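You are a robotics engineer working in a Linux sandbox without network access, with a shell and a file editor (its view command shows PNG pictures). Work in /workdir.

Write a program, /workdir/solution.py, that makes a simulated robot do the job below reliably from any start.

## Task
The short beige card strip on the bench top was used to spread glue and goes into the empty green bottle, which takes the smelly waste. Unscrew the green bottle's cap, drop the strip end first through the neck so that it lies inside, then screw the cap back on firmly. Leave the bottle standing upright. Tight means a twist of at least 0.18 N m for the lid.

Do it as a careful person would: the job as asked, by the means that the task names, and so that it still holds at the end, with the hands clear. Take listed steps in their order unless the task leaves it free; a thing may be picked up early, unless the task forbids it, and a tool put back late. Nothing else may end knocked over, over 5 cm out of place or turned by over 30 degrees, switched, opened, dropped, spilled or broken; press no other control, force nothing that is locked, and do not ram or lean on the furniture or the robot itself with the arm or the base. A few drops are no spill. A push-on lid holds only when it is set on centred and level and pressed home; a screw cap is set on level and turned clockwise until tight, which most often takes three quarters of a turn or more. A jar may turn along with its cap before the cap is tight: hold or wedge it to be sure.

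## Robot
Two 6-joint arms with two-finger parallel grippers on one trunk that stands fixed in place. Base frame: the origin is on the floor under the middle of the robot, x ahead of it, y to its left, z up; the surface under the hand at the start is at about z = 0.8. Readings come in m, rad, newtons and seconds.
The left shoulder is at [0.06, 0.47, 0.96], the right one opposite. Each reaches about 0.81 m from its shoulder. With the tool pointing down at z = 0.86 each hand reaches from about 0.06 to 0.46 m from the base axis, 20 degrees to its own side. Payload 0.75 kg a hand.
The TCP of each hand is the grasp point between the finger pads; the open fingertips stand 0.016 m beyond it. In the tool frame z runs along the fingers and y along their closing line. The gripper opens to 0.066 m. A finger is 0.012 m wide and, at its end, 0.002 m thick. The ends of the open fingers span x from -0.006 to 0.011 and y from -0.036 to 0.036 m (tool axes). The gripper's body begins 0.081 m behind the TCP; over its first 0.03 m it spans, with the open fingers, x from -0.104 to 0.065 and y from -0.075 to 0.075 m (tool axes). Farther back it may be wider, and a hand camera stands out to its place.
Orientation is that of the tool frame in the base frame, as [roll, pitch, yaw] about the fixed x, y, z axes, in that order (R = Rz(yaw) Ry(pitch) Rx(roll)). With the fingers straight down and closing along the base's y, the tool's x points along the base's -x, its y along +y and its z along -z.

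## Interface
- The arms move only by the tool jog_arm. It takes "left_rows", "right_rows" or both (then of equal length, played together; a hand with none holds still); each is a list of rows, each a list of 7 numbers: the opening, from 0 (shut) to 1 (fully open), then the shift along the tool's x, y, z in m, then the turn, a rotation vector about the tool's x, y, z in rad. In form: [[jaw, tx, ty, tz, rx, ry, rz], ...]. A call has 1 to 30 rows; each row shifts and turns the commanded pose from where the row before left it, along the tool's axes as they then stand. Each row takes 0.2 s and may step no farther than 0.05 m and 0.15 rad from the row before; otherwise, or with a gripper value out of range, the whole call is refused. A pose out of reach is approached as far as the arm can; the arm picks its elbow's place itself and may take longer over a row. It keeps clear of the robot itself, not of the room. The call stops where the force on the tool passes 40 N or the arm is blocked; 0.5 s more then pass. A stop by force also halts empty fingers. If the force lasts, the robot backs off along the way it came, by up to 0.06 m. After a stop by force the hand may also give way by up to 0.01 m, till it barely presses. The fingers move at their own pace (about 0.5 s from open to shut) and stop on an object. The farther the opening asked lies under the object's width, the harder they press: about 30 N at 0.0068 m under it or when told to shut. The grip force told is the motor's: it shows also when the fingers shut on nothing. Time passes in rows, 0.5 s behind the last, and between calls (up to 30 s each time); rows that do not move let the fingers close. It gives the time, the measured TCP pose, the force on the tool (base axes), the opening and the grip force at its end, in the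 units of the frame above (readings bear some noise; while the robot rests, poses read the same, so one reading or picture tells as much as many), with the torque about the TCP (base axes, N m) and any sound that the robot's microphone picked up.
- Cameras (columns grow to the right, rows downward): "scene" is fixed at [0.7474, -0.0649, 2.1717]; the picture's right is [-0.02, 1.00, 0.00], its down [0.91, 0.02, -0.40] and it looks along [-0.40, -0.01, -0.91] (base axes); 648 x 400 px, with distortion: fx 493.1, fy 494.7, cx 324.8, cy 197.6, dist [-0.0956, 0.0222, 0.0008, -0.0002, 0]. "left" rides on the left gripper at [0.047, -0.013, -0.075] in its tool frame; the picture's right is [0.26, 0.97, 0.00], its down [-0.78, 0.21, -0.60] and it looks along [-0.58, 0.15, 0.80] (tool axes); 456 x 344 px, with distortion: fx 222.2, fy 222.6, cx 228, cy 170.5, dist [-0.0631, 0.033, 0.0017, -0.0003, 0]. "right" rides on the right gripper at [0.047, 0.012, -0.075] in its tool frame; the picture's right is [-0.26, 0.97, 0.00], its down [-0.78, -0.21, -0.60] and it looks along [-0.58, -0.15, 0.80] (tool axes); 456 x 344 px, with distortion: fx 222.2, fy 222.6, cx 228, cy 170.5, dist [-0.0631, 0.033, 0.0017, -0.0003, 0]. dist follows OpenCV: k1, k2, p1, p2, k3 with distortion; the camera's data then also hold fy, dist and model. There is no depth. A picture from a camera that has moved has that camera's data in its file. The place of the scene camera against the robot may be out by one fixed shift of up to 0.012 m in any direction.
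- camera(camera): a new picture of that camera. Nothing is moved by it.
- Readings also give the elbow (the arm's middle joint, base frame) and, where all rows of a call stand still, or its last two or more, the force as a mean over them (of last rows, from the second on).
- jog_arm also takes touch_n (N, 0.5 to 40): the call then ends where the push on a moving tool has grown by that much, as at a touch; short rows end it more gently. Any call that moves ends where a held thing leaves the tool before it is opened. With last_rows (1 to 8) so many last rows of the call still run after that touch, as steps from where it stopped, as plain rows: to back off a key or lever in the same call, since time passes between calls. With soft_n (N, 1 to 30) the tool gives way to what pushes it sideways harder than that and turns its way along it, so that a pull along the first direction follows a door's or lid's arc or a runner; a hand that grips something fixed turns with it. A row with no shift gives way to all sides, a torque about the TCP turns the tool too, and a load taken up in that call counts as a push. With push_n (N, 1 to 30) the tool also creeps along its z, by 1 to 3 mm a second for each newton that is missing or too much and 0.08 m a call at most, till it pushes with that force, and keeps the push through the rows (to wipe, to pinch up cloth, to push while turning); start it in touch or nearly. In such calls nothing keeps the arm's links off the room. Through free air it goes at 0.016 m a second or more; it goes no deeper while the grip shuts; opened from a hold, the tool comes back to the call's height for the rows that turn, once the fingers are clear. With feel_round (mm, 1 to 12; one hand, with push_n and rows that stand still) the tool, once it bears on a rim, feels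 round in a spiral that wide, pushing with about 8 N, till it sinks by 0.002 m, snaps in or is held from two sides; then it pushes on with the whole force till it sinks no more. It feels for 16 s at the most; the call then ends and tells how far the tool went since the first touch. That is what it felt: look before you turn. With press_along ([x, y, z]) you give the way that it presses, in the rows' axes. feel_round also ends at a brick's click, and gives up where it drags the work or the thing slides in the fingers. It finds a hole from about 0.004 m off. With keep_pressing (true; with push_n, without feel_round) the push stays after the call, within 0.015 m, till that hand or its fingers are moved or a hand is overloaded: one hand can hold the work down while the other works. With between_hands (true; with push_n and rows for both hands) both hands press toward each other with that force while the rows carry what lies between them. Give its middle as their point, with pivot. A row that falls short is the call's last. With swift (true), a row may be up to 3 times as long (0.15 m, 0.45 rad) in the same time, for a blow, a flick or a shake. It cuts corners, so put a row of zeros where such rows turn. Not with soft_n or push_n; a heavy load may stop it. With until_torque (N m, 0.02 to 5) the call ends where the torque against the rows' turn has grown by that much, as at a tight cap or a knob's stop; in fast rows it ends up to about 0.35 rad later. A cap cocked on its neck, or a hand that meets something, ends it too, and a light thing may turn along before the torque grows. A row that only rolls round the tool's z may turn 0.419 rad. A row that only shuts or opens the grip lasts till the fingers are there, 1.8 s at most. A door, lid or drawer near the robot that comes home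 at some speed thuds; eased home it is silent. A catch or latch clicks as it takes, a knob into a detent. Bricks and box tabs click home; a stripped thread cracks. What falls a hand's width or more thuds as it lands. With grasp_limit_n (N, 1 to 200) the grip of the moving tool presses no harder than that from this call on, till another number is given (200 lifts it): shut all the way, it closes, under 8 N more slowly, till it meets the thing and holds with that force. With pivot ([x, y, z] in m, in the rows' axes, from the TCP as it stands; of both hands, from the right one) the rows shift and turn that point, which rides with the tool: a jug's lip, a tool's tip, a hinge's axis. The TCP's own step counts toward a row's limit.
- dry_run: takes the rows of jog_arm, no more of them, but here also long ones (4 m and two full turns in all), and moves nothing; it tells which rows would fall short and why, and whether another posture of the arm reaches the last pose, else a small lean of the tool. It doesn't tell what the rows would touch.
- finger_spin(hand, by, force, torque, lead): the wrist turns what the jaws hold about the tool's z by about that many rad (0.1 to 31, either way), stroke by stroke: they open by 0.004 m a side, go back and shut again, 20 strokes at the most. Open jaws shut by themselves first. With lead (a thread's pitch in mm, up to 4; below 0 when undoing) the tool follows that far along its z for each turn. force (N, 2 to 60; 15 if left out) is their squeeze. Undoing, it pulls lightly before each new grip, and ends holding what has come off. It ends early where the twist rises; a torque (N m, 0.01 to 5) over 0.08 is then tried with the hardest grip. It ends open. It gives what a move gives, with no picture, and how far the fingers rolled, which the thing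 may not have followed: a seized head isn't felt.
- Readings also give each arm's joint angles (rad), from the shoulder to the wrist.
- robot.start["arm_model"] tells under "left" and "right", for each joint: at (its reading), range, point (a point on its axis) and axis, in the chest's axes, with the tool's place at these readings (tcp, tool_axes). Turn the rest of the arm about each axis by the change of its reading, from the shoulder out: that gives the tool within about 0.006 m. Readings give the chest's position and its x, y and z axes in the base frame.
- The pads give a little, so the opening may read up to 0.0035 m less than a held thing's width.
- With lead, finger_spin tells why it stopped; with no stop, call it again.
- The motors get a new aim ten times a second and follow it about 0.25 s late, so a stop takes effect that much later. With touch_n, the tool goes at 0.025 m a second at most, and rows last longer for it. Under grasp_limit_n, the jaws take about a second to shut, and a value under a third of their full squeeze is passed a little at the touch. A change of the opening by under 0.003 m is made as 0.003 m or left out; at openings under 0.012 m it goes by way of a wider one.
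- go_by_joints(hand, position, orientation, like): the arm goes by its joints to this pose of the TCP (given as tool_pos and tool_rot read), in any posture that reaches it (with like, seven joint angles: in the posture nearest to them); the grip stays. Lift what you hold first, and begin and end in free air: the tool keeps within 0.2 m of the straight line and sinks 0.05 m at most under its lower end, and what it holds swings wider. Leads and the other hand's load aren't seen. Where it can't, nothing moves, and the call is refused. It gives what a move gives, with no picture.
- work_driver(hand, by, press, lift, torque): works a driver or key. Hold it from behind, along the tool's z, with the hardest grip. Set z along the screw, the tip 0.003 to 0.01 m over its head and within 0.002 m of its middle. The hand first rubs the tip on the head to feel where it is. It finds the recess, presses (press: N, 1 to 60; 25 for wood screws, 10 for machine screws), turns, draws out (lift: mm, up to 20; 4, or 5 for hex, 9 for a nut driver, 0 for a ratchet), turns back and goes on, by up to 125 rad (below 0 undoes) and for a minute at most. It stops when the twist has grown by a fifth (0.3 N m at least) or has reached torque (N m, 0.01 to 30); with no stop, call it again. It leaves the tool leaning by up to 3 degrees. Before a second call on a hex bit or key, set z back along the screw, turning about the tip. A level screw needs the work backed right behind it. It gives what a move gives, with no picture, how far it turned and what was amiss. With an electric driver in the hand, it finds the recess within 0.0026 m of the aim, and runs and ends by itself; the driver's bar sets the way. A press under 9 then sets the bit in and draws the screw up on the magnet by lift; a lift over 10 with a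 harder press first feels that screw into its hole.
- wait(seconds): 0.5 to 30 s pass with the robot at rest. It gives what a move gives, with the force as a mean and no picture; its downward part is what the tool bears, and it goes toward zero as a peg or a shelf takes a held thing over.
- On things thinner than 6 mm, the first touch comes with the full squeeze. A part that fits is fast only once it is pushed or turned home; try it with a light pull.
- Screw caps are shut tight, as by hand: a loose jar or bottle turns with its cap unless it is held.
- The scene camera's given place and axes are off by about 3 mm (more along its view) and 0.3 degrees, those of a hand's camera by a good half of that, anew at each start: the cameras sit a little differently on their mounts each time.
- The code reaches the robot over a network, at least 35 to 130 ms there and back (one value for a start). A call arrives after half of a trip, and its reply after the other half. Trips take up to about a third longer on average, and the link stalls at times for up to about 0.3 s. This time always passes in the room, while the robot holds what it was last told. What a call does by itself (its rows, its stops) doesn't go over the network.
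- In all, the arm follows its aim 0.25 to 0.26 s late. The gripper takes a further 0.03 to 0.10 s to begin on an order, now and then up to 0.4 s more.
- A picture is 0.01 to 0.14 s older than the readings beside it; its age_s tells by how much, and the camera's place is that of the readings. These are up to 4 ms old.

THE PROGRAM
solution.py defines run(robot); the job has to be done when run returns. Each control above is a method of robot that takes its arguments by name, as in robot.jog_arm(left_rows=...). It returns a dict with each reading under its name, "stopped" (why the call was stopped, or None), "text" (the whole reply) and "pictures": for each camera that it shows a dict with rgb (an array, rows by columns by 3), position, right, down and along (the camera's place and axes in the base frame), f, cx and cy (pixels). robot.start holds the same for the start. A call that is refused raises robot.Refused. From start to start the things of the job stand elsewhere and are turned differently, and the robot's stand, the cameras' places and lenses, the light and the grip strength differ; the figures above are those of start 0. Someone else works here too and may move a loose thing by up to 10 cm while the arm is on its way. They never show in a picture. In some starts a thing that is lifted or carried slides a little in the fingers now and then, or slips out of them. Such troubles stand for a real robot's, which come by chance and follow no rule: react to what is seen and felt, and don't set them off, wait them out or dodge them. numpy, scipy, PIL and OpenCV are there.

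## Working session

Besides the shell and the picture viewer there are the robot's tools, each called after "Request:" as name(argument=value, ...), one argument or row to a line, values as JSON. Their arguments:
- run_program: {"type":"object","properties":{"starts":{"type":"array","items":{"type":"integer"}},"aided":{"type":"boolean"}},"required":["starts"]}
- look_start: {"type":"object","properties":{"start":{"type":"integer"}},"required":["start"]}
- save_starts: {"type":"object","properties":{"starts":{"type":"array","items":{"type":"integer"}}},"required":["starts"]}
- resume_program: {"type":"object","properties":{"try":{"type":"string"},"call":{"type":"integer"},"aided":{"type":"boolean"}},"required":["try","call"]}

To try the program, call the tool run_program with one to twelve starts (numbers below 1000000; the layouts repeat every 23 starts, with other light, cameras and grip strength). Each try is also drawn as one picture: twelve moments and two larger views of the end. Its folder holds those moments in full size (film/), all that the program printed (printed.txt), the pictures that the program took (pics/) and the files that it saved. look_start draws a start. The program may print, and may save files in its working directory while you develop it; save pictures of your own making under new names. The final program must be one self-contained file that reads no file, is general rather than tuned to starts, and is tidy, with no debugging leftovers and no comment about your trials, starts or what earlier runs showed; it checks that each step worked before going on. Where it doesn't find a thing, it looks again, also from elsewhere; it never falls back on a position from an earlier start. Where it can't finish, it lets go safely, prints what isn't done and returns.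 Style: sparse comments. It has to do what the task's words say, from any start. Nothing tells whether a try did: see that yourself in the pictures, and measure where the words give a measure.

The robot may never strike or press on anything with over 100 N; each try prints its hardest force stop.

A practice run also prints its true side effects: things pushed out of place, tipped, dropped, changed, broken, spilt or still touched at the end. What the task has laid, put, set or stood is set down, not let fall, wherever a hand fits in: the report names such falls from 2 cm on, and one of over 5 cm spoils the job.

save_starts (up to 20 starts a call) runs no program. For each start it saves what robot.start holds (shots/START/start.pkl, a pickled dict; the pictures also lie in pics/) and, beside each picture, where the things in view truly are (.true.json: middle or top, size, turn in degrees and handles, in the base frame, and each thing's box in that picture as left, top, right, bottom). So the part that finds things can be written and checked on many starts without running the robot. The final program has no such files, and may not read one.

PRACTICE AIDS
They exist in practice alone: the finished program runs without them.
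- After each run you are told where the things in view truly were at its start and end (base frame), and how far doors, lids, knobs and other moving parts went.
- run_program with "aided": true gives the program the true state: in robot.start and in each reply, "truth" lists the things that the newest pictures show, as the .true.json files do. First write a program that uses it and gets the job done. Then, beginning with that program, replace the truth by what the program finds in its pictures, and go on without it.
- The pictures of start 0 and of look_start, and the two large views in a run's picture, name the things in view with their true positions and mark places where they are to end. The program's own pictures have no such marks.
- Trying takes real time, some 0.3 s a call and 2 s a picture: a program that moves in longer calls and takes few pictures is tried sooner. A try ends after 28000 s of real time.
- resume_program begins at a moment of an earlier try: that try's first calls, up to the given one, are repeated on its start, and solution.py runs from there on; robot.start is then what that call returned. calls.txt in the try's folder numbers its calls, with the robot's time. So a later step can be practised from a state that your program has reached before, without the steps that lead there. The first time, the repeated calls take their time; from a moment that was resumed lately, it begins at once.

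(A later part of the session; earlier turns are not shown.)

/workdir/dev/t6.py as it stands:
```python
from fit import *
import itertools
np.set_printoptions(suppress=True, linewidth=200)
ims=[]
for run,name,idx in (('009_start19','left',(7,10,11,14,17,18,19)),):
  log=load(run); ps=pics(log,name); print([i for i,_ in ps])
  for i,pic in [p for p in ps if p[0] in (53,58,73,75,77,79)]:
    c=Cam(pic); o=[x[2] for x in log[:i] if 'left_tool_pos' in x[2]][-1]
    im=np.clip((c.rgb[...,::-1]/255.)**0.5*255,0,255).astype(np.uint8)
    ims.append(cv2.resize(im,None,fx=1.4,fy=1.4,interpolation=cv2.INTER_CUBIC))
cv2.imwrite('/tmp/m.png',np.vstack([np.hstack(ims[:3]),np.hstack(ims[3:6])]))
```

```bash
cd /workdir/src && cat d_hand.py z_dev.py
```

```text
from c_see import *


class Robot:
    """The robot's calls, with the newest readings kept."""

    def __init__(self, robot):
        self.robot, self.readings = robot, robot.start

    def call(self, name, **arguments):
        try:
            reply = getattr(self.robot, name)(**arguments)
        except self.robot.Refused as refusal:
            raise Setback(f'{name} was refused: {refusal}')
        if 'left_tool_pos' in reply:
            self.readings = reply
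        return reply

    def view(self, camera):
        return View(self.call('camera', camera=camera)['pictures'][camera])


class Hand:
    """One arm. Its poses are the readings corrected by the joint offsets that its camera has shown."""
    UPPER, FORE, TOOL = np.array([0.0595, 0, 0.3]), 0.3, 0.1998
    LINKS = (0 * UP, UPPER, FORE * UP, 0 * UP, 0 * UP, TOOL * UP)
    SAG = np.array([0, -1.2, 0, 0, 0, 0])
    FINGER = np.array([[x, y, z] for z, xs, thick in (
        (0.016, (-0.003, 0.008), 0.003), (-0.02, (-0.009, 0.02), 0.014),
        (-0.045, (-0.014, 0.028), 0.022), (-0.06, (-0.02, 0.03), 0.03)) for x in xs for y in (0, thick)])
    HULL = np.array([[x, side * y, z] for side in (-1, 1) for xs, ys, zs in (
        ((-0.005, 0.01), (0.025,), (0.016, -0.02)), ((-0.015, 0.025), (0.045,), (-0.05,)),
        ((-0.03, 0.03), (0.04, 0.075), (-0.081, -0.105)), ((-0.104, -0.06, 0.065), (0.025,), (-0.081, -0.13)),
        ((-0.04, 0.04), (0.035,), (-0.16, -0.2, -0.24))) for x in xs for y in ys for z in zs])
    WIDEST = 0.066

    def __init__(self, robot, side):
        self.robot, self.side = robot, side
        start, used = robot.robot.start, [0, 1, 3, 4, 5, 6]
        model = start['arm_model'][side]
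        self.shoulder = np.add(start['chest position'], model['point'][1])
        self.limits = np.array(model['range'])[used].T
        self.signs = np.where((side == 'left') & np.array([1, 0, 0, 1, 0, 1], bool), -1, 1)
        self.offsets, self.shift = np.zeros(6), np.zeros(3)
        self.doubt = np.diag(np.array([0.02, 0.008, 0.008, 0.05, 0.035, 0.08, 0.008, 0.008, 0.005]) ** 2)
        self.slack, self.opening = np.zeros(6), 1.0
        self.load = self.held = self.way_out = None

    def read(self, name):
        return np.array(self.robot.readings[f'{self.side}_{name}'])

    def gap(self):
        return float(self.read('finger_gap'))

    def read_pose(self):
        return self.read('tool_pos'), Rotation.from_euler('xyz', self.read('tool_rot')).as_matrix()

    def chain(self, q):
        p, R, axes, pivots = self.shoulder, np.eye(3), [], []
        for angle, k, link in zip(q, (2, 1, 1, 2, 1, 2), self.LINKS):
            axes.append(R[:, k])
            pivots.append(p)
            R = R @ turn(np.eye(3)[k] * angle)
            p = p + R @ link
        return p, R, np.c_[np.cross(axes, p - pivots), axes].T

    def joints(self):
        q = np.delete(self.read('joint angles'), 2) * self.signs
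        (p, R), (near, near_axes, J) = self.read_pose(), self.chain(q)
        weight = np.repeat([1, 0.3], 3)
        J, miss = J * weight[:, None], np.r_[p - near, rotvec(R @ near_axes.T)] * weight
        return q + np.linalg.solve(J.T @ J + 1e-3 * np.eye(6), J.T @ miss)

    def pose(self):
        p, R, _ = self.chain(self.joints() + self.offsets)
        return p + self.shift, R

    def solve(self, p, R, like=(0, 0, 0, 0, 1.0, 0), margin=0.03):
        """The joint readings for a pose, nearest to the given ones, or None if it is out of reach."""
        wrist = p - self.shift - self.shoulder - self.TOOL * R[:, 2]
        span, upper = norm(wrist), norm(self.UPPER)
        if not 0.15 < span < upper + self.FORE - margin / 3:
            return None
        lean, base = np.arctan2(norm(wrist[:2]), wrist[2]), bearing(wrist)
        shoulder = lean - np.arccos((upper ** 2 + span ** 2 - self.FORE ** 2) / (2 * upper * span))
        shoulder -= np.arctan2(self.UPPER[0], self.UPPER[2])
        fore = lean + np.arccos((self.FORE ** 2 + span ** 2 - upper ** 2) / (2 * self.FORE * span))
        M = (turn([0, 0, base]) @ turn([0, fore, 0])).T @ R
        a, b, c = np.arctan2(M[1, 2], M[0, 2]), np.arccos(np.clip(M[2, 2], -1, 1)), np.arctan2(M[2, 1], -M[2, 0])
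        options = [wrap(np.r_[base, shoulder, fore - shoulder, angles] - self.offsets)
                   for angles in ((a, b, c), (a + np.pi, -b, c + np.pi))]
        options = [q for q in options if (q > self.limits[0] + margin).all() and (q < self.limits[1] - margin).all()]
        return min(options, key=lambda q: norm(q[3:5] - like[3:5]), default=None)

    def hull(self, q):
        p, R, _ = self.chain(q + self.offsets)
        wrist = p - self.TOOL * R[:, 2]
        elbow = self.shoulder + turn(q[0] * UP) @ turn([0, q[1], 0]) @ self.UPPER
        return np.r_[p + self.HULL @ R.T, np.linspace(wrist, elbow, 5) - 0.04 * UP] + self.shift

    def heading(self, p):
        return bearing(p - self.shoulder)

    def look(self, bench=None):
        """A picture placed by the corrected pose. With the bench given, the correction is renewed from it."""
        view = self.robot.view(self.side)
        p, R = self.read_pose()
        for side in (-1, 1):
            view.hide(p + (self.FINGER + [0, self.gap() / 2, 0]) * [1, side, 1] @ R.T)
        eye, eye_axes = R.T @ (view.p - p), R.T @ view.R
        p, R = self.pose()
        view.p, view.R = p + R @ eye, R @ eye_axes
        found = bench and bench.locate(view)
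        if bench and not found: note('level failed', getattr(bench, 'score', 0))  #D
        if found:
            self.learn(view, *found)
            p, R = self.pose()
            view.p, view.R = p + R @ eye, R @ eye_axes
        return view

    def learn(self, view, p, R, covariance):
        self.doubt += np.diag(np.repeat([0.0007, 0.002, 0.0003], 3) ** 2)
        tip, _, J = self.chain(self.joints() + self.offsets)
        J[:3] += np.cross(J[3:].T, view.p - tip - self.shift).T
        H = np.c_[J, np.eye(6, 3)]
        miss = np.r_[p - view.p, rotvec(R @ view.R.T)]
        spread = H @ self.doubt @ H.T + 6 * covariance + np.diag(np.repeat([0.0007, 0.003], 3) ** 2)
        gain = self.doubt @ H.T @ np.linalg.inv(spread)
        step = gain @ miss
        self.offsets, self.shift = self.offsets + step[:6], self.shift + step[6:]
        self.doubt -= gain @ H @ self.doubt
        note(self.side, 'level innov', (miss[:3] * 1e3).round(1), np.degrees(miss[3:]).round(1), 'chi %.0f' % (miss @ np.linalg.solve(spread, miss)), np.degrees(self.offsets).round(1), (self.shift * 1e3).round(1))  #D

    def play(self, steps, **options):
        rows = [[self.opening, *map(float, step)] for step in steps]
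        for first in range(0, len(rows), 30):
            reply = self.robot.call('jog_arm', **{f'{self.side}_rows': rows[first:first + 30]}, **options)
            if reply['stopped']:
                self.slack = -self.SAG
                note('STOP', reply['stopped'][:150])  #D
                return reply['stopped']
        return None

    @staticmethod
    def backlash(q):
        """How far each joint's aim has to lead it before it moves; the shoulder's grows with its load."""
        return np.array([0.0025, 0.006 + 0.009 * (np.sin(q[1] + 0.2) + np.sin(q[1] + q[2])), 0.006, 0.003, 0.003, 0.002])

    def follow(self, path, **options):
        """Goes through joint readings, leading each joint by its play. Gives the reason of a stop."""
        begin = q = self.joints()
        slack, steps = self.slack.copy(), []
        p, R, _ = self.chain(q + self.backlash(q) * (self.SAG + slack))
        for aim in path:
            moving = np.abs(aim - q) * len(path) > 0.0015
            slack[moving], q = np.sign(aim - q)[moving], aim
            next_p, next_R, _ = self.chain(q + self.backlash(q) * (self.SAG + slack))
            shift, twist = R.T @ (next_p - p), rotvec(R.T @ next_R)
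            n = int(max(norm(shift) / 0.049, norm(twist) / 0.148)) + 1
            steps += [np.r_[turn(twist * k / n).T @ shift, twist] / n for k in range(n)]
            p, R = next_p, next_R
        stopped = self.play(steps + [np.zeros(6)] * 2, **options)
        if not stopped:
            end = self.joints()
            self.slack = np.where(np.abs(end - begin) > 0.003, slack, np.clip((q - end) / self.backlash(q) + slack, -1, 1))
        a, A, _ = self.chain(q + self.offsets); b, B = self.pose()  #D
        note(' ', self.side[0], 't%.0f' % self.robot.readings['time'], b.round(4), 'err', ((b - a - self.shift) * 1e3).round(1), np.degrees(rotvec(B @ A.T)).round(1), 'F', self.read('wrist_force'), 'gap', self.read('finger_gap'), 'q', self.joints().round(1))  #D
        return stopped

    def line(self, p, R=None, step=0.035, **options):
        start, start_axes = self.pose()
        twist = np.zeros(3) if R is None else rotvec(start_axes.T @ R)
        n = int(max(norm(p - start) / step, norm(twist) / 0.11)) + 1
        path = [self.joints()]
        for k in np.arange(1, n + 1) / n:
            q = self.solve(start + (p - start) * k, start_axes @ turn(twist * k), path[-1], margin=0)
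            if q is None or np.abs(q - path[-1]).max() > 0.9:
                raise Setback(f'the {self.side} hand cannot go straight to {p.round(3)}')
            path.append(q)
        return self.follow(path[1:], **options)

    def move(self, p, R=None, step=0.035):
        stopped = self.line(p, R, step)
        if stopped:
            raise Setback(stopped)

    def settle(self, p, R, within=0.001, tries=5):
        for _ in range(tries):
            self.move(p, R)
            now, axes = self.pose()
            if apart(now, p) < within and abs(now[2] - p[2]) < within + 0.002 and norm(rotvec(axes.T @ R)) < 0.02:
                break

    def swing(self, goal):
        start = self.joints()
        n = int(np.max(np.abs(goal - start) / [0.06, 0.06, 0.08, 0.12, 0.12, 0.14])) + 1
        stopped = self.follow(np.linspace(start, goal, n + 1)[1:])
        if stopped:
            raise Setback(stopped)

    def nudge(self, shift):
        """Shifts the commanded pose, whatever the hand bears on. Gives how far the hand went."""
        before, R = self.pose()
        n = int(norm(shift) / 0.003) + 1
        self.play([np.r_[R.T @ shift / n, 0, 0, 0]] * n + [np.zeros(6)] * 2)
        note('  nudge', shift.round(4), self.pose()[0].round(4), self.read('wrist_force'))  #D
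        return self.pose()[0] - before

    def touch_down(self, p, R):
        """Lowers the hand to p and on till it sinks no more, then eases off."""
        aim = p - 0.002 * UP
        self.move(aim, R, step=0.004)
        for _ in range(5):
            aim = aim - 0.003 * UP
            if self.nudge(-0.003 * UP)[2] > -0.0008:
                break
        self.nudge(np.clip(self.pose()[0][2] - aim[2], 0.004, 0.012) * UP)

    def roll(self, angle, rise=0.0, pace=0.3, **options):
        n = int(abs(angle) / pace) + 1
        stopped = self.play([[0, 0, -rise / n, 0, 0, angle / n]] * n + [np.zeros(6)] * 2, **options)
        note(' ', self.side[0], 'roll t%.0f' % self.robot.readings['time'], self.pose()[0].round(4), self.joints()[5].round(2), 'F', self.read('wrist_force'), self.read('torque'), 'gap', self.read('finger_gap'))  #D
        return stopped

    def grip(self, gap, force=200):
        self.opening = min(gap / self.WIDEST, 1.0)
        self.play([np.zeros(6)] * (4 if force > 30 else 10), grasp_limit_n=force)
        note(' ', self.side[0], 'grip', gap, self.read('finger_gap'), self.read('gripper_force'), self.pose()[0].round(4))  #D
        return self.gap()
import pickle, io, contextlib, traceback
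REPLAY = None
LOG = None
def note(*a): print(*a)
class Log:
    def __init__(s, robot):
        s.r = robot; s.old = []; s.start = robot.start
        if REPLAY:
            s.old = pickle.load(open('/workdir/runs/%s/log.pkl' % REPLAY[0], 'rb'))[:REPLAY[1] + 1]; s.start = s.old.pop(0)[2]
        s.items = [('start', {}, s.start)]; s.Refused = robot.Refused
    def __getattr__(s, name):
        f = getattr(s.r, name)
        def g(**k):
            if s.old:
                n, _, out = s.old.pop(0); assert n == name, (n, name)
                if not s.old: print('--- live ---')
            else: out = f(**k)
            s.items.append((name, k, out))
            if name == 'camera': print('  #%d pic %s' % (len(s.items) - 1, k['camera']), show())
            for l in out['text'].split('\n'):
                if 'sound' in l or 'hear' in l or 'microphone' in l: print('SOUND', l)
            return out
        return g
def truth(name):
    for it in LOG.items[::-1]:
        for t in it[2].get('truth', []):
            if t['name'] == name: return t
def show():
    ts = [t for t in LOG.items[-1][2].get('truth', []) if t['name'] in ('thinner bottle', 'lid', 'card strip')]
    return ' '.join('%s %s %d %d' % (t['name'][-3:], t['centre'], t['yaw'], t['tilt']) for t in ts)
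def keep(tag, **k):
    KEPT.append((tag, len(LOG.items) - 1, k))
KEPT = []
_run = run
def run(robot):
    global LOG
    np.set_printoptions(suppress=True, linewidth=200)
    LOG = Log(robot)
    with open('out.txt', 'w') as f, contextlib.redirect_stdout(f):
        try: _run(LOG)
        except Exception: print(traceback.format_exc())
    pickle.dump(LOG.items, open('log.pkl', 'wb')); pickle.dump(KEPT, open('kept.pkl', 'wb'))
    print(*[l[:200] for l in open('out.txt') if l.startswith(('Not done', 'Done', 'Traceback', 'SETBACK', 'SOUND'))][:8])
```

```bash
cd /workdir/src && cat e_job.py
```

```text
from d_hand import *

TIP = np.array([0.0075, 0, 0.016])
GRIP_Z, GRIP_TILT, CAP_GRIP, STROKE, LIFT = 0.095, 1.42, 0.003, 2.8, 0.014
CLUTTER_H = 0.13
Pinch = namedtuple('Pinch', 'hand along skew tilt')


def pinch_pose(plan, middle, axis):
    axis = axis * np.sign(axis @ plan.along)
    R = tool_axes(bearing(axis) + plan.skew, plan.tilt)
    return middle - (0.015 - 0.009 * np.tan(abs(plan.skew))) * axis - R @ TIP, R


def from_bottle(points, foot):
    outside = apart(points, foot[..., None, :]) - np.interp(points[:, 2] - BENCH, *CAPPED.T)
    above = points[:, 2] - BENCH - CAP_TOP
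    return (np.hypot(outside.clip(0), above.clip(0)) + np.maximum(outside, above).clip(None, 0)).min(-1)


class Job:
    def __init__(self, robot):
        self.robot = Robot(robot)
        self.left, self.right = Hand(self.robot, 'left'), Hand(self.robot, 'right')
        self.bench = self.foot = self.home = self.strip = self.loose_cap = None
        self.capped, self.tried = True, []

    # Moving about

    def from_clutter(self, points):
        return np.maximum(self.bench.back - 0.01 - points[:, 0], points[:, 2] - BENCH - CLUTTER_H).min()

    def clearance(self, hand, q):
        points = hand.hull(q)
        room = points[:, 2].min() - BENCH
        if self.foot is not None:
            room = min(room, from_bottle(points, self.foot), self.from_clutter(points))
        return room

    def travel(self, hand, p, R, like=(0, 0, 0, 0, 1.0, 0)):
        """Takes a hand to a pose by its joints, drawn in on the way where that keeps it clearer."""
        start, goal = hand.joints(), hand.solve(p, R, like, margin=0.01)
        if goal is None:
            raise Setback(f'the {hand.side} hand cannot reach {p.round(3)}')
        first, last = (np.r_[q[0], -0.3, 1.5, q[3:]] for q in (start, goal))
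        routes = [[goal], [(start + last) / 2, goal], [(first + goal) / 2, goal], [first, last, goal]]

        def room(route):
            path = np.concatenate([np.linspace(a, b, 9)[1:] for a, b in zip([start] + route, route)])
            return min(0.03, *(self.clearance(hand, q) for q in path))

        for q in max(routes, key=room):
            hand.swing(q)

    def leave(self, hand):
        """Takes a hand out of its work, opened unless it carries something."""
        way, hand.way_out = hand.way_out, None
        if way is not None:
            if not hand.load:
                hand.grip(hand.WIDEST)
            try:
                hand.line(hand.pose()[0] + way, step=0.012)
            except Setback:
                hand.nudge(way)

    def rest(self, hand):
        self.leave(hand)
        if hand.load == 'cap':
            return self.lower_cap()
        place = np.array([0.27, 0.45 * np.sign(hand.shoulder[1]), 1.13])
        if norm(hand.pose()[0] - place) > 0.03:
            self.travel(hand, place, tool_axes(0))

    # Finding things

    def overviews(self):
        """Views of the whole bench: the fixed camera's, then those of the free hands."""
        for hand in (self.left, self.right):
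            self.rest(hand)
        view = self.robot.view('scene')
        self.bench = self.bench or Bench(view)
        yield view
        for hand in (self.left, self.right):
            if not hand.load:
                for heading in -np.sign(hand.shoulder[1]) * np.array([0.3, 0.8, 1.2]):
                    self.travel(hand, on_bench(hand.shoulder) + 0.36 * toward(heading) + 0.3 * UP, tool_axes(heading))
                    yield hand.look(self.bench)
                self.rest(hand)

    def find_bottle(self):
        for view in self.overviews():
            foot, cover = spot(view, CAPPED if self.capped else BODY, np.array([0.4, 0.1, BENCH]), 0.4)
            note('scene bottle', foot.round(4), round(cover, 2))  #D
            if cover > 0.7:
                self.foot = foot
                return
        raise Setback('no upright green bottle is in sight')

    def find_strip(self):
        for view in self.overviews():
            found = find_strips(view, (self.bench.front - 0.01, -0.5), (self.bench.back + 0.06, 0.55))
            note('scene strip', [(round(a, 1), b.round(4), round(np.degrees(bearing(c)))) for a, b, c in found[:2]])  #D
            if found and found[0][0] < 8:
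                self.strip = found[0][1:]
                return
        raise Setback('the card strip is not in sight')

    def see_bottle(self, hand, level=False):
        """Renews the bottle's place from a hand's picture. Gives the middle of its mouth."""
        view = hand.look(self.bench if level else None)
        if hand.load:
            p, R = hand.pose()
            view.hide(p + hand.held @ R.T)
        outline = partial(bottle_outline, capped=self.capped)
        near, cover = spot(view, BODY, self.foot, 0.13)
        fits = [fit(view, outline, start, np.eye(3), [0.02, 0.02, 0.002, 0.01, 0.01]) for start in (near, self.foot)]
        foot, axes, quality = max(fits, key=lambda f: f[2])
        note('bottle', near.round(4), round(cover, 2), foot.round(4), (foot + RIM * axes[:, 2]).round(4), np.degrees(rotvec(axes)).round(1), [round(f[2], 2) for f in fits])  #D
        keep('bottle', p=view.p, R=view.R, hidden=view.hidden, foot=foot, axes=axes, capped=self.capped, side=hand.side, before=self.foot, pose=hand.pose())  #D
        if quality < 0.0:
            raise Setback('the bottle is not where it was')
        moved = apart(foot, self.foot)
        self.foot = on_bench(foot + GRIP_Z * axes[:, 2])
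        if moved > 0.035:
            raise Setback('the bottle has moved')
        return foot + RIM * axes[:, 2]

    def see_strip(self, hand, level=False):
        near = self.strip[0]
        found = find_strips(hand.look(self.bench if level else None), near - 0.14, near + 0.14)
        note('strip', [(round(a, 1), b.round(4), round(np.degrees(bearing(c)))) for a, b, c in found[:2]])  #D
        if not found or found[0][0] > 8:
            raise Setback('the strip is not where it was')
        before, self.strip = self.strip, found[0][1:]
        if apart(near, self.strip[0]) > 0.03 or abs(before[1] @ self.strip[1]) < 0.97:
            raise Setback('the strip has moved')

    # Planning

    def side_grip(self, foot, back=0.0):
        heading = self.right.heading(foot)
        return foot + GRIP_Z * UP - back * toward(heading), tool_axes(heading, GRIP_TILT)

    def can_hold(self, foot):
        return self.right.solve(*self.side_grip(foot, -0.005), margin=0.04) is not None

    def drop_axes(self, hand, foot, tilt):
        """The hand's axes that hang a strip, pinched with this tilt, end down."""
        return tool_axes(hand.heading(foot) + 0.3 * np.sign(hand.shoulder[1]), np.pi / 2 - tilt, np.pi)

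    def can_drop(self, hand, foot, tilt):
        R = self.drop_axes(hand, foot, tilt)
        return hand.solve(foot + (RIM + 0.06) * UP - R @ TIP, R) is not None

    def pinches(self):
        """The ways to pinch the strip, as (cost, plan, points that the hand takes up)."""
        middle, axis = self.strip
        for hand, end, skew, tilt in product((self.right, self.left), (1, -1), np.linspace(-0.75, 0.75, 11),
                                             (0.4, 0.52, 0.66, 0.8)):
            plan = Pinch(hand, end * axis, skew, tilt)
            p, R = pinch_pose(plan, middle, axis)
            postures = [hand.solve(p + shift, R, margin=0.04) for shift in (0 * UP, 0.07 * UP - 0.03 * R[:, 2])]
            if any(q is None or abs(q[4]) < 0.25 or abs(q[5]) > 2.9 for q in postures):
                continue
            points = np.concatenate([hand.hull(q) for q in postures])
            cost = (skew / 0.4) ** 2 + ((tilt - 0.5) / 0.3) ** 2 + max(1 - self.from_clutter(points) / 0.015, 0) ** 2
            cost += 4 * (hand is self.left) + 3 * sum(norm(rotvec(R.T @ old)) < 0.2 for old in self.tried)
            yield cost, plan, points

    def plan(self, with_strip):
        """Where the bottle is to stand for both hands to work on it, and how to pinch the strip then."""
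        spots = grid(np.arange(self.bench.front + 0.06, self.bench.back - 0.04, 0.02), np.arange(-0.1, 0.3, 0.02))
        spots = np.r_[[self.foot], spots.reshape(-1, 3)]
        reach = apart(spots, self.left.shoulder), apart(spots, self.right.shoulder)
        costs = 4 * apart(spots, self.foot) + (np.clip(reach[0] - 0.46, 0, 1) / 0.035) ** 2
        costs += (np.clip(reach[1] - 0.66, 0, 1) / 0.04) ** 2 + 1.5 * (np.arange(len(spots)) > 0)
        usable = (reach[0] < 0.505) & np.array([self.can_hold(spot) for spot in spots])
        if with_strip:
            usable[1:] &= apart(spots[1:], self.strip[0]) > 0.08
        spots, costs = spots[usable], costs[usable]
        options = []
        if len(spots) and not with_strip:
            options.append((costs, None))
        elif len(spots):
            drops = cache(lambda hand, tilt: np.array([self.can_drop(hand, spot, tilt) for spot in spots]))
            for cost, plan, points in self.pinches():
                cramped = (1 - from_bottle(points, spots) / 0.04).clip(0) ** 2
                options.append((np.where(drops(plan.hand, plan.tilt), costs + cost + 12 * cramped, np.inf), plan))
        costs, plan = min(options, key=lambda option: option[0].min(), default=(np.array([np.inf]), None))
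        note('plan', costs.min().round(1), plan and (plan.hand.side, plan.along.round(2), round(plan.skew, 2), plan.tilt), self.foot.round(3), len(spots) and spots[costs.argmin()].round(3))  #D
        if costs.min() > 25:
            raise Setback('the things are out of reach')
        return spots[costs.argmin()], plan

    # The bottle

    def hold_bottle(self):
        hand = self.right
        if hand.way_out is not None:
            return
        hand.grip(hand.WIDEST)
        for back, height, tilt in ((0.24, 0.24, 0.1), (0.16, 0.2, 0.5)):
            heading = hand.heading(self.foot)
            self.travel(hand, self.foot - back * toward(heading) + height * UP, tool_axes(heading, tilt))
            self.see_bottle(hand, level=True)
        self.travel(hand, *self.side_grip(self.foot, 0.11), like=np.zeros(6))
        hand.way_out = -0.09 * toward(hand.heading(self.foot))
        for back in (0.075, 0.05):
            self.see_bottle(hand)
            hand.settle(*self.side_grip(self.foot, back))
        self.see_bottle(hand)
        hand.move(*self.side_grip(self.foot, -0.003), step=0.008)
        if hand.grip(0) < 0.05:
            raise Setback('the fingers missed the bottle')
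        self.home = self.foot if self.home is None else self.home

    def over_mouth(self, roll, held=np.zeros(3)):
        """Brings the left hand, with a point of its frame, over the bottle's mouth. Gives the mouth and its axes."""
        hand = self.left
        heading = hand.heading(self.foot)
        if hand.way_out is None:
            self.travel(hand, self.foot + 0.275 * UP, tool_axes(heading))
            self.see_bottle(hand, level=True)
            self.travel(hand, self.foot + 0.26 * UP, tool_axes(heading, 0, roll))
            hand.way_out = 0.06 * UP
        R = tool_axes(heading, 0, roll)
        mouth = self.see_bottle(hand, level=True)
        hand.settle(mouth + 0.03 * UP - R @ held, R)
        return self.see_bottle(hand), R

    def grip_cap(self, roll):
        hand = self.left
        hand.grip(0.05)
        mouth, R = self.over_mouth(roll)
        hand.settle(mouth + (CAP_TOP - RIM + CAP_GRIP) * UP, R)
        hand.look()  #D
        if not 0.022 < hand.grip(0) < 0.037:
            raise Setback('the fingers missed the cap')
        self.home = self.foot if self.home is None else self.home

    def bring(self, goal):
        """Carries the bottle to a place and sets it down."""
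        if apart(self.foot, goal) < 0.012:
            return
        if self.can_hold(self.foot) and self.can_hold(goal):
            hand = self.right
            self.hold_bottle()
            swivel = turn((hand.heading(goal) - hand.heading(self.foot)) * UP)
        else:
            hand, swivel = self.left, np.eye(3)
            self.rest(self.right)
            self.put_cap_down()
            self.grip_cap(0)
        gap, (p, R) = hand.gap(), hand.pose()
        end = goal + swivel @ (p - self.foot)
        hand.move(p + LIFT * UP, R, step=0.004)
        hand.settle(p + LIFT * UP, R, within=0.002, tries=2)
        hand.move(end + LIFT * UP, swivel @ R, step=0.01)
        hand.touch_down(end, swivel @ R)
        self.foot = goal
        if hand.gap() < gap - 0.006:
            raise Setback('the bottle slipped')
        if hand is self.left:
            self.leave(hand)
        else:
            hand.way_out = swivel @ hand.way_out
            hand.grip(hand.WIDEST)
            hand.grip(0)

    # The cap

    def cap_spot(self):
        return np.array([(self.bench.front + self.bench.back) / 2 - 0.02, 0.4, BENCH])

    def lower_cap(self):
        place = self.cap_spot() + (CAP_H + CAP_GRIP + LIFT) * UP
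        if norm(self.left.pose()[0] - place) > 0.02:
            self.travel(self.left, place + 0.08 * UP, tool_axes(0))
            self.left.move(place, step=0.015)

    def put_cap_down(self):
        hand = self.left
        if hand.load == 'cap':
            self.rest(hand)
            hand.touch_down(self.cap_spot() + (CAP_H + CAP_GRIP) * UP, tool_axes(0))
            self.loose_cap, hand.load, hand.way_out = self.cap_spot(), None, 0.08 * UP
            self.rest(hand)

    def fetch_cap(self):
        pass

    def see_held_cap(self):
        """The middle of the held cap's top in the left hand's frame, and its lean there."""
        view = self.left.look()
        p, R = self.left.pose()
        top, axes, quality = fit(view, cap_outline, p + CAP_GRIP * R[:, 2], R * [1, -1, -1], [0.004, 0.001, 0.004, 0.01, 0.1])
        note('cap', (R.T @ (top - p)).round(4), (R.T @ axes[:, 2]).round(3), round(quality, 2))  #D
        keep('cap', p=view.p, R=view.R, hidden=view.hidden, pose=(p, R))  #D
        rims = np.concatenate([circle(UP, CAP_R, height)[0] for height in CAP[:, 0]])
        self.left.held = (top + rims @ axes.T - p) @ R
        return R.T @ (top - p), norm(np.cross(axes[:, 2], R[:, 2]))

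    # The strip

    def pinch(self, plan):
        hand = plan.hand
        heading = hand.heading(self.strip[0])
        hand.grip(0.04)
        self.travel(hand, self.strip[0] - 0.17 * toward(heading) + 0.25 * UP, tool_axes(heading, 0.1))
        self.see_strip(hand, level=True)
        p, R = pinch_pose(plan, *self.strip)
        self.tried.append(R)
        self.travel(hand, p + 0.07 * UP - 0.03 * R[:, 2], R)
        hand.way_out = 0.08 * UP
        self.see_strip(hand, level=True)
        p, R = pinch_pose(plan, *self.strip)
        hand.settle(p + 0.02 * UP - 0.02 * R[:, 2], R, within=0.002)
        self.see_strip(hand)
        p, R = pinch_pose(plan, *self.strip)
        hand.settle(p + 0.012 * UP, R)
        hand.touch_down(p, R)
        hand.look()  #D
        for _ in range(4):
            if hand.grip(0, 6) < STRIP_W + 0.0008:
                break
            hand.nudge(0.002 * UP)
        if abs(hand.gap() - STRIP_W) > 0.003:
            raise Setback('the fingers missed the strip')
        hand.load = 'strip'
        hand.look()  #D
        hand.move(hand.pose()[0] + 0.02 * UP, step=0.005)
        self.leave(hand)

    def see_held_strip(self, hand, tilt):
        """The held strip's free end and its direction in the hand's frame."""
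        view = hand.look()
        keep('strip', p=view.p, R=view.R, hidden=view.hidden, pose=hand.pose(), tilt=tilt, free=self.free, gap=hand.gap())  #D
        if abs(hand.gap() - STRIP_W) > 0.003:
            hand.load = None
            raise Setback('the strip slipped out of the fingers')
        p, R = hand.pose()
        axes = turn([0, tilt - np.pi / 2, 0])
        pinch = TIP - 0.001 * axes[:, 0]
        a, A, quality = fit(view, partial(strip_outline, free=self.free), p + R @ pinch, R @ axes, [0.001, 0.001, 0.003, 0.02, 0.1], (6, 4, 3, 2, 2))
        note('held strip', (axes.T @ (R.T @ (a - p) - pinch)).round(4), np.degrees(rotvec((R @ axes).T @ A)).round(1), round(quality, 2))  #D
        pinch, axes = R.T @ (a - p), R.T @ A
        hand.held = pinch + np.array(list(product((-0.001, 0.001), (-STRIP_W / 2, STRIP_W / 2), (self.free - STRIP_L, self.free)))) @ axes.T
        return pinch + self.free * axes[:, 2], axes[:, 2]

    def put_strip_down(self, hand):
        pass

    # The steps of the job

    def survey(self):
        self.find_bottle()
        self.find_strip()

    def unscrew(self):
        self.bring(self.plan(True)[0])
        self.hold_bottle()
        hand = self.left
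        self.grip_cap(STROKE)
        for _ in range(4):
            stopped = hand.roll(-STROKE - hand.joints()[5], rise=0.003)
            if stopped:
                raise Setback(stopped)
            (p, R), low = hand.pose(), self.right.pose()[0]
            hand.move(p + 0.018 * UP, R, step=0.003)
            note('lift', hand.pose()[0] - p, self.right.pose()[0] - low, hand.gap())  #D
            if (hand.pose()[0] - p - self.right.pose()[0] + low)[2] > 0.011 and hand.gap() > 0.025:
                break
            hand.grip(0.05)
            self.grip_cap(STROKE)
        else:
            raise Setback('the cap does not come off')
        self.capped, hand.load = False, 'cap'
        self.see_held_cap()
        self.rest(hand)
        self.rest(self.right)

    def drop_strip(self):
        self.find_strip()
        spot, plan = self.plan(True)
        self.bring(spot)
        hand = plan.hand
        if hand is self.left:
            self.put_cap_down()
        self.rest(self.right if hand is self.left else self.left)
        self.leave(hand)
        self.pinch(plan)
        self.free = 0.04 - 0.009 * np.tan(abs(plan.skew))
        end, along = self.see_held_strip(hand, plan.tilt)
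        R = self.drop_axes(hand, self.foot, plan.tilt)
        ahead = unit(R[:, 2] * LEVEL)
        self.travel(hand, self.foot + (RIM + 0.03) * UP - 0.11 * ahead - R @ end, R)
        mouth = self.see_bottle(hand, level=True)
        end, along = self.see_held_strip(hand, plan.tilt)
        hand.way_out = 0.06 * UP - 0.02 * ahead
        hand.settle(mouth + 0.006 * UP - 0.08 * ahead - R @ end, R)
        mouth = self.see_bottle(hand)
        hand.settle(mouth + 0.01 * UP - R @ end, R)
        self.see_bottle(hand)
        self.see_held_strip(hand, plan.tilt)
        hand.move(mouth - (self.free - 0.017) * UP - R @ end, R, step=0.003)
        self.see_held_strip(hand, plan.tilt)
        hand.grip(0.04)
        hand.load = None
        hand.look()  #D
        self.leave(hand)
        hand.look()  #D

    def screw_on(self):
        self.bring(self.plan(False)[0])
        self.fetch_cap()
        self.hold_bottle()
        hand = self.left
        top, lean = self.see_held_cap()
        mouth, R = self.over_mouth(-STROKE, top)
        self.see_held_cap()
        hand.settle(mouth + (CAP_H + 0.004) * UP - R @ top, R)
        mouth = self.see_bottle(hand)
        hand.settle(mouth + (CAP_H + 0.004) * UP - R @ top, R)
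        hand.move(mouth + 0.006 * UP - R @ top, R, step=0.002)
        hand.look()  #D
        begin = hand.joints()[5]
        stopped = hand.roll(STROKE - begin, pace=0.2, push_n=5, until_torque=0.3)
        note('turned', np.degrees(hand.joints()[5] - begin), stopped, self.right.read('torque'))  #D
        hand.look()  #D
        self.capped, hand.load = True, None
        self.leave(hand)
        self.see_bottle(hand)
        self.rest(hand)

    def put_back(self):
        self.bring(self.home)
        for hand in (self.left, self.right):
            self.rest(hand)
        self.find_bottle()


def run(robot):
    job = Job(robot)
    for step in (job.survey, job.unscrew, job.drop_strip, job.screw_on, job.put_back):
        note('=====', step.__name__)  #D
        try:
            step()
        except Setback as setback:
            print('SETBACK', setback)
            return
    print('Done')
```

```bash
cd /workdir; ls runs | tail -8; for s in 12 20; do echo "#### $s"; sed -n '/===== drop_strip/,$p' runs/017_start$s/out.txt | cut -c1-230; done
```

```text
013_start20
014_start20
015_start3
016_start12
016_start20
016_start3
017_start12
017_start20
#### 12
===== drop_strip
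  #65 pic scene tle [0.34, 0.146, 0.901] -63 0 rip [0.345, -0.037, 0.801] 88 0 lid [0.37, 0.402, 0.823] 146 0
scene strip [(np.float64(0.0), array([ 0.3387, -0.0392,  0.8   ]), 89), (np.float64(21.9), array([ 0.5876, -0.0455,  0.8   ]), 89)]
plan 0.1 ('right', array([0.03, 1.  , 0.  ]), np.float64(0.0), 0.52) [0.334 0.145 0.8  ] [0.334 0.145 0.8  ]
  r grip 0.04 0.0396 0.2 [ 0.2665 -0.4491  1.1306]
  r t119 [ 0.2488 -0.185   1.0481] err [ 2.4 -3.1 -1.9] [-0.2  0.3  0.2] F [-4.  -7.  -2.4] gap 0.0396 q [ 1.  -0.1  1.7  0.   1.4 -0.1]
  #68 pic right tle [0.34, 0.146, 0.901] -63 0 rip [0.345, -0.037, 0.801] 88 0 lid [0.37, 0.402, 0.822] 146 0
right level innov [ 0.4 -0.6  0. ] [-0.1  0.1  0. ] chi 0 [ 0.8 -0.   0.  -1.8 -1.1  2.1] [-6.9 -0.2 -0.2]
strip [(np.float64(0.0), array([ 0.3391, -0.0383,  0.8   ]), 89)]
  r t124 [ 0.3366 -0.0696  0.9116] err [-1.8 -0.  -2. ] [-0.4  0.3  0. ] F [-0.4 -0.4  5.7] gap 0.0396 q [ 0.8  0.3  1.7  0.5  0.8 -1.1]
  #70 pic right tle [0.34, 0.146, 0.901] -63 0 rip [0.345, -0.037, 0.801] 88 0 lid [0.37, 0.402, 0.821] 146 0
right level innov [-1.5 -0.5 -1.7] [ 0.2 -0.1  0.3] chi 4 [ 0.9 -0.  -0.  -1.9 -1.   2.2] [-7.  -0.3 -1. ]
strip [(np.float64(0.0), array([ 0.3399, -0.0388,  0.8   ]), 88), (np.float64(16.3), array([0.2188, 0.0742, 0.8   ]), 117)]
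  r t126 [ 0.339  -0.0636  0.8562] err [0.  1.5 1.2] [0.1 0.1 0.1] F [1.5 0.4 5.7] gap 0.0396 q [ 0.8  0.4  1.8  0.6  0.6 -1.2]
  #72 pic right tle [0.34, 0.146, 0.901] -63 0 rip [0.345, -0.037, 0.801] 88 0 lid [0.37, 0.403, 0.821] 146 0
strip [(np.float64(0.0), array([ 0.3403, -0.0382,  0.8   ]), 89)]
  r t127 [ 0.3397 -0.0543  0.8293] err [-0.2  0.3 -0.3] [ 0.   0.1 -0.3] F [ -7.9 -10.4   5.5] gap 0.0396 q [ 0.8  0.5  1.8  0.7  0.6 -1.2]
  r t129 [ 0.3397 -0.0538  0.8184] err [-0.2  0.8  2.8] [ 0.2 -0.1  0.5] F [-1.6 -5.6 12.4] gap 0.04 q [ 0.8  0.5  1.8  0.7  0.6 -1.3]
  nudge [-0.    -0.    -0.003] [ 0.3399 -0.0537  0.8184] [-1.1 -7.  16. ]
  nudge [0.     0.     0.0058] [ 0.3399 -0.0539  0.8183] [ 0.8 -2.5 11.7]
  #77 pic right tle [0.34, 0.146, 0.901] -63 0 rip [0.345, -0.037, 0.801] 88 0 lid [0.369, 0.403, 0.821] 146 0
  r grip 0 0.0176 4.6 [ 0.3372 -0.0527  0.8186]
  #79 pic right tle [0.34, 0.146, 0.901] -63 0 rip [0.342, -0.035, 0.801] 88 0 lid [0.369, 0.403, 0.82] 146 0
  r t141 [ 0.3383 -0.0541  0.8375] err [ 1.1 -1.4 -1.2] [-0.3 -0.7  0.2] F [-0.1  1.3 -9.8] gap 0.0176 q [ 0.8  0.5  1.8  0.7  0.6 -1.2]
  r t144 [ 0.3384 -0.0548  0.9175] err [ 0.  -0.7  0.1] [ 0.  -0.1 -0.1] F [ 0.1  0.7 -8.7] gap 0.0176 q [ 0.8  0.3  1.7  0.5  0.8 -1. ]
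  #82 pic right tle [0.34, 0.146, 0.901] -63 0 rip [0.344, -0.038, 0.9] 89 1 lid [0.369, 0.403, 0.82] 146 0
held strip [ 0.0003 -0.0002 -0.0016] [ 0.4  0.7 -0. ] 1.0
  r t149 [0.2541 0.0481 1.0733] err [ 3.9 -0.8  0.5] [-0.   0.2 -0.3] F [ 2.1  4.9 -4.2] gap 0.0176 q [ 1.3  0.2  1.7 -0.9  0.6 -2. ]
  #84 pic right tle [0.34, 0.146, 0.901] -63 0 rip [0.271, 0.063, 1.059] 138 90 lid [0.369, 0.403, 0.82] 146 0
right level innov [ 0.5  0.1 -0.1] [-0.1  0.2 -0. ] chi 1 [ 0.9 -0.   0.  -1.8 -1.   2.2] [-6.9 -0.3 -0.7]
bottle [0.3485 0.1617 0.8   ] 0.36 [0.3324 0.1436 0.8011] [0.3339 0.1427 1.0041] [0.3 0.4 0. ] [np.float64(0.18), np.float64(0.93)]
  #85 pic right tle [0.34, 0.146, 0.901] -63 0 rip [0.271, 0.063, 1.06] 128 90 lid [0.369, 0.403, 0.82] 146 0
held strip [ 0.0003  0.0006 -0.0017] [ 0.6  2.2 -0. ] 0.92
  r t153 [0.2689 0.0687 1.0495] err [ 0.  -0.  -0.3] [-0.   0.1  0.1] F [ -4.3 -12.   -1.8] gap 0.0176 q [ 1.3  0.3  1.6 -1.   0.5 -2. ]
  #87 pic right tle [0.34, 0.146, 0.901] -63 0 rip [0.286, 0.084, 1.035] 123 90 lid [0.369, 0.403, 0.82] 146 0
bottle [0.3493 0.163  0.8   ] 0.33 [0.3332 0.1439 0.8008] [0.3345 0.1433 1.0038] [ 0.2  0.4 -0. ] [np.float64(0.17), np.float64(0.93)]
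  r t154 [0.3224 0.1297 1.0512] err [ 0.1  0.1 -2.3] [ 0.   0.3 -0.3] F [ -5.3 -18.5  -3. ] gap 0.0176 q [ 1.2  0.5  1.2 -0.7  0.6 -2.3]
  #89 pic right tle [0.34, 0.146, 0.901] -63 0 rip [0.34, 0.144, 1.037] 140 90 lid [0.369, 0.403, 0.82] 146 0
bottle [0.3339 0.1547 0.8   ] 0.12 [0.3348 0.1461 0.8   ] [0.3349 0.1458 1.003 ] [ 0.1  0.  -0. ] [np.float64(0.47), np.float64(0.53)]
  #90 pic right tle [0.34, 0.146, 0.901] -63 0 rip [0.34, 0.144, 1.037] 140 90 lid [0.369, 0.403, 0.82] 146 0
held strip [ 0.0002  0.0005 -0.001 ] [0.2 2.3 0. ] 0.83
SOUND heard: thud
STOP stopped in row 9 (right hand): the held thing left the tool; the commanded pose is now the measured one
  r t158 [0.3228 0.1293 1.0263] err [ 0.6 -0.2  5.8] [ 0.1  0.1 -0.1] F [1.6 3.4 0.8] gap 0.0 q [ 1.2  0.5  1.3 -0.8  0.5 -2.2]
SETBACK stopped in row 9 (right hand): the held thing left the tool; the commanded pose is now the measured one
#### 20
===== drop_strip
  #48 pic scene tle [0.338, 0.119, 0.901] -139 0 rip [0.502, -0.016, 0.801] -27 0 lid [0.368, 0.396, 0.82] 74 1
scene strip [(np.float64(0.1), array([ 0.5039, -0.0129,  0.8   ]), 152), (np.float64(19.4), array([0.5559, 0.0997, 0.8   ]), 106)]
plan 0.7 ('right', array([ 0.88, -0.47, -0.  ]), np.float64(0.3), 0.52) [0.342 0.123 0.8  ] [0.342 0.123 0.8  ]
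  r grip 0.04 0.04 0.0 [ 0.268  -0.4535  1.1293]
  r t97 [ 0.3877 -0.1341  1.049 ] err [ 2.2  0.8 -1. ] [-0.2  0.1  0.3] F [-12.4 -14.5  -8. ] gap 0.04 q [ 0.8  0.3  1.2 -0.   1.5  0. ]
  #51 pic right tle [0.338, 0.119, 0.901] -139 0 rip [0.502, -0.016, 0.801] -27 0 lid [0.368, 0.396, 0.819] 74 1
right level innov [-0.8  0.2  0.4] [ 0.1 -0.2  0. ] chi 1 [-0.7  0.1  0.1  1.4  1.1 -0.8] [3.2 3.4 1.1]
strip [(np.float64(0.1), array([ 0.5034, -0.0133,  0.8   ]), 153), (np.float64(28.8), array([0.6327, 0.0035, 0.8   ]), 52)]
  r t103 [ 0.4744 -0.0036  0.9123] err [-2.1  1.1 -1.3] [-0.1  0.6  0.1] F [-15.1 -25.1  -1.9] gap 0.04 q [ 1.   0.9  0.7 -0.5  1.3  1.2]
  #53 pic right tle [0.338, 0.119, 0.901] -139 0 rip [0.502, -0.016, 0.801] -27 0 lid [0.367, 0.396, 0.818] 74 1
right level innov [ 0.9  2.5 -2. ] [-0.6  0.2 -0.2] chi 2 [-0.7  0.2  0.2  1.5  1.  -0.8] [3.5 3.1 1.7]
strip [(np.float64(0.0), array([ 0.5046, -0.0136,  0.8   ]), 153)]
  r t105 [ 0.4837 -0.0064  0.8553] err [ 1.1 -0.3  0.3] [-0. -0. -0.] F [2.5 4.  5.2] gap 0.04 q [ 1.   1.   0.8 -0.5  1.2  1.3]
  #55 pic right tle [0.338, 0.119, 0.901] -139 0 rip [0.502, -0.016, 0.801] -27 0 lid [0.367, 0.396, 0.818] 74 1
strip [(np.float64(0.0), array([ 0.5049, -0.0137,  0.8   ]), 153)]
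  r t106 [ 0.4924 -0.0078  0.8286] err [-0.2  0.  -1. ] [-0.2 -0.1  0.1] F [-16.5 -23.    2.9] gap 0.04 q [ 1.   1.   0.8 -0.5  1.2  1.3]
  r t108 [ 0.4933 -0.0072  0.8185] err [0.7 0.6 2.9] [ 0.3 -0.4  0.1] F [ -8.7 -11.7   6.5] gap 0.04 q [ 1.   1.   0.8 -0.5  1.1  1.3]
  nudge [-0.    -0.    -0.003] [ 0.4934 -0.007   0.8185] [-8.2 -7.6  9.4]
  nudge [0.     0.     0.0059] [ 0.4933 -0.0073  0.8185] [-11.8 -16.1   3.1]
  #60 pic right tle [0.338, 0.119, 0.901] -139 0 rip [0.502, -0.016, 0.801] -27 0 lid [0.367, 0.396, 0.818] 74 1
  r grip 0 0.0177 4.0 [ 0.494  -0.0087  0.8182]
  #62 pic right tle [0.338, 0.119, 0.901] -139 0 rip [0.506, -0.014, 0.801] -12 0 lid [0.367, 0.396, 0.818] 74 1
  r t117 [ 0.4946 -0.0089  0.8383] err [ 0.6 -0.2  0.1] [ 0.1  0.1 -0.5] F [ 0.4  0.2 -8.8] gap 0.0177 q [ 1.   1.   0.7 -0.5  1.2  1.3]
  r t120 [ 0.4937 -0.0091  0.9185] err [-0.9 -0.2  0.3] [0.1 0.2 0.4] F [-17.1 -25.2  -3.1] gap 0.0177 q [ 1.   1.   0.6 -0.5  1.4  1.2]
  #65 pic right tle [0.338, 0.119, 0.901] -139 0 rip [0.504, -0.015, 0.902] -12 0 lid [0.367, 0.396, 0.818] 74 1
held strip [ 0.0001  0.0001 -0.0006] [1.1 0.4 0. ] 0.86
  r t130 [0.2557 0.0283 1.0692] err [-0.4 -0.7 -1.9] [ 0.1 -0.4 -0.2] F [ 4.3 16.8  1.5] gap 0.0177 q [ 1.4  0.1  1.8 -1.1  0.5 -1.8]
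  #68 pic right tle [0.338, 0.119, 0.901] -139 0 rip [0.266, 0.038, 1.056] 114 91 lid [0.367, 0.396, 0.817] 74 1
right level innov [ 0.4 -0.6 -1. ] [ 0.1 -0.3 -0.1] chi 1 [-0.7  0.1  0.1  1.4  1.2 -0.8] [3.7 3.5 0.2]
bottle [0.3557 0.1401 0.8   ] 0.34 [0.3392 0.1224 0.8001] [0.3407 0.1217 1.0031] [0.2 0.4 0. ] [np.float64(0.16), np.float64(0.94)]
  #69 pic right tle [0.338, 0.119, 0.901] -139 0 rip [0.265, 0.038, 1.056] 113 91 lid [0.367, 0.396, 0.817] 74 1
held strip [ 0.      0.0001 -0.0015] [1.1 1.  0. ] 0.92
  r t134 [0.2744 0.0493 1.0474] err [-1.  -0.3  1.2] [-0.  -0.  -0.1] F [ -4.6 -13.8   0.6] gap 0.0177 q [ 1.3  0.2  1.7 -1.1  0.5 -1.8]
  r t135 [0.2753 0.0496 1.0466] err [-0.  -0.1  0.5] [ 0.   0.  -0.1] F [ -3.9 -13.8  -0.3] gap 0.0177 q [ 1.3  0.2  1.7 -1.1  0.5 -1.8]
  #72 pic right tle [0.338, 0.119, 0.901] -139 0 rip [0.284, 0.059, 1.034] 130 90 lid [0.367, 0.396, 0.817] 74 1
bottle [0.3557 0.1427 0.8   ] 0.3 [0.3399 0.1219 0.8003] [0.3402 0.1217 1.0033] [0.1 0.1 0. ] [np.float64(0.19), np.float64(0.93)]
  r t137 [0.329  0.1093 1.0501] err [ 0.1  0.7 -0.3] [-0.2  0.1  0.3] F [ -5.1 -18.3  -3.3] gap 0.0177 q [ 1.3  0.4  1.3 -0.8  0.5 -2.2]
  #74 pic right tle [0.338, 0.119, 0.901] -139 0 rip [0.338, 0.119, 1.037] 134 90 lid [0.367, 0.396, 0.817] 74 1
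bottle [0.344  0.1525 0.8   ] 0.17 [0.3409 0.1227 0.7999] [0.3407 0.1227 1.0029] [-0.  -0.1 -0. ] [np.float64(0.52), np.float64(0.54)]
  #75 pic right tle [0.338, 0.119, 0.901] -139 0 rip [0.338, 0.119, 1.037] 134 90 lid [0.367, 0.396, 0.817] 74 1
held strip [ 0.0001 -0.0001 -0.0013] [1.  0.8 0. ] 0.92
SOUND heard: thud
STOP stopped in row 8 (right hand): the held thing left the tool; the commanded pose is now the measured one
  r t140 [0.3283 0.1101 1.0277] err [-0.6  1.5  7.5] [0.2 0.  0.2] F [ 1.2 -1.8 -0.7] gap 0.0 q [ 1.3  0.4  1.4 -0.9  0.4 -2. ]
SETBACK stopped in row 8 (right hand): the held thing left the tool; the commanded pose is now the measured one
```

```bash
cd /workdir; cat src/dv.py; cat /tmp/t6.py; ls runs/017_start12 runs/017_start12/film; tail -5 runs/017_start12/calls.txt | cut -c1-300
```

```text
import pickle, json, sys, glob, builtins
builtins.note = print
from d_hand import *
np.set_printoptions(suppress=True, linewidth=200)
def load(run): return pickle.load(open(glob.glob(f'/workdir/runs/{run}*/log.pkl')[0], 'rb'))
def kept(run): return pickle.load(open(glob.glob(f'/workdir/runs/{run}*/kept.pkl')[0], 'rb'))
def reading(log, i): return [x[2] for x in log[:i + 1] if 'left_tool_pos' in x[2]][-1]
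def tool(o, side): return np.array(o[side + '_tool_pos']), Rotation.from_euler('xyz', o[side + '_tool_rot']).as_matrix()
def big(v, s=2, gamma=0.8): return cv2.resize(((v.rgb[..., ::-1] / 255) ** gamma * 255).astype(np.uint8), None, fx=s, fy=s, interpolation=cv2.INTER_CUBIC)
def px(u, s): return tuple(np.round((u + .5) * s - .5).astype(int).tolist())
def draw(v, s=2):
    im = big(v, s)
    for u, g in zip(v.dbg['uv'], v.dbg['good']): cv2.circle(im, px(u, s), 1, (255, 0, 255) if g else (0, 0, 255), -1)
    return im
def sheet(ims, cols, out='/tmp/m.png'):
    ims = list(ims)
    while len(ims) % cols: ims.append(ims[0] * 0)
    cv2.imwrite(out, np.vstack([np.hstack(ims[i:i + cols]) for i in range(0, len(ims), cols)]))
def views(run, tag):
    log = load(run)
    for t, i, k in kept(run):
        if t != tag: continue
        v = View(list(log[i][2]['pictures'].values())[0]); v.p, v.R, v.hidden = k['p'], k['R'], k['hidden']
        yield i, v, k
def label(im, text):
    cv2.putText(im, text, (5, 20), 0, 0.6, (0, 255, 255), 2); return im
import sys; sys.path.insert(0,'/workdir/src')
from dv import *
ims=[]
for i,v,k in views(sys.argv[1],'bottle'):
    if i not in map(int,sys.argv[2:]): continue
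    p,R,q=fit(v,partial(bottle_outline,capped=k["capped"]),k['foot'],k['axes'],[1e-5]*5,(2,))
    ims.append(label(draw(v,2) if hasattr(v,'dbg') else big(v),str(i)))
sheet(ims,2)
runs/017_start12:
calls.txt
film
film.png
kept.pkl
log.pkl
out.txt
pics
printed.txt
solution.py

runs/017_start12/film:
00_0s.png
01_6s.png
02_17s.png
03_29s.png
04_43s.png
05_61s.png
06_84s.png
07_101s.png
08_113s.png
09_126s.png
10_149s.png
11_158s.png
87 152.7 s camera
88 154.4 s jog_arm
89 154.5 s camera
90 154.7 s camera
91 158.0 s jog_arm
```

```bash
cd /workdir; cat runs/017_start12/printed.txt | tail -20; python3 /tmp/t6.py 017_start12 84 87 89 >/dev/null; cp /tmp/m.png /tmp/m1.png;  python3 /tmp/t6.py 017_start20 68 72 74 >/dev/null
```

```text
SOUND heard: thud
 SETBACK stopped in row 9 (right hand): the held thing left the tool; the commanded pose is now the measured one
```

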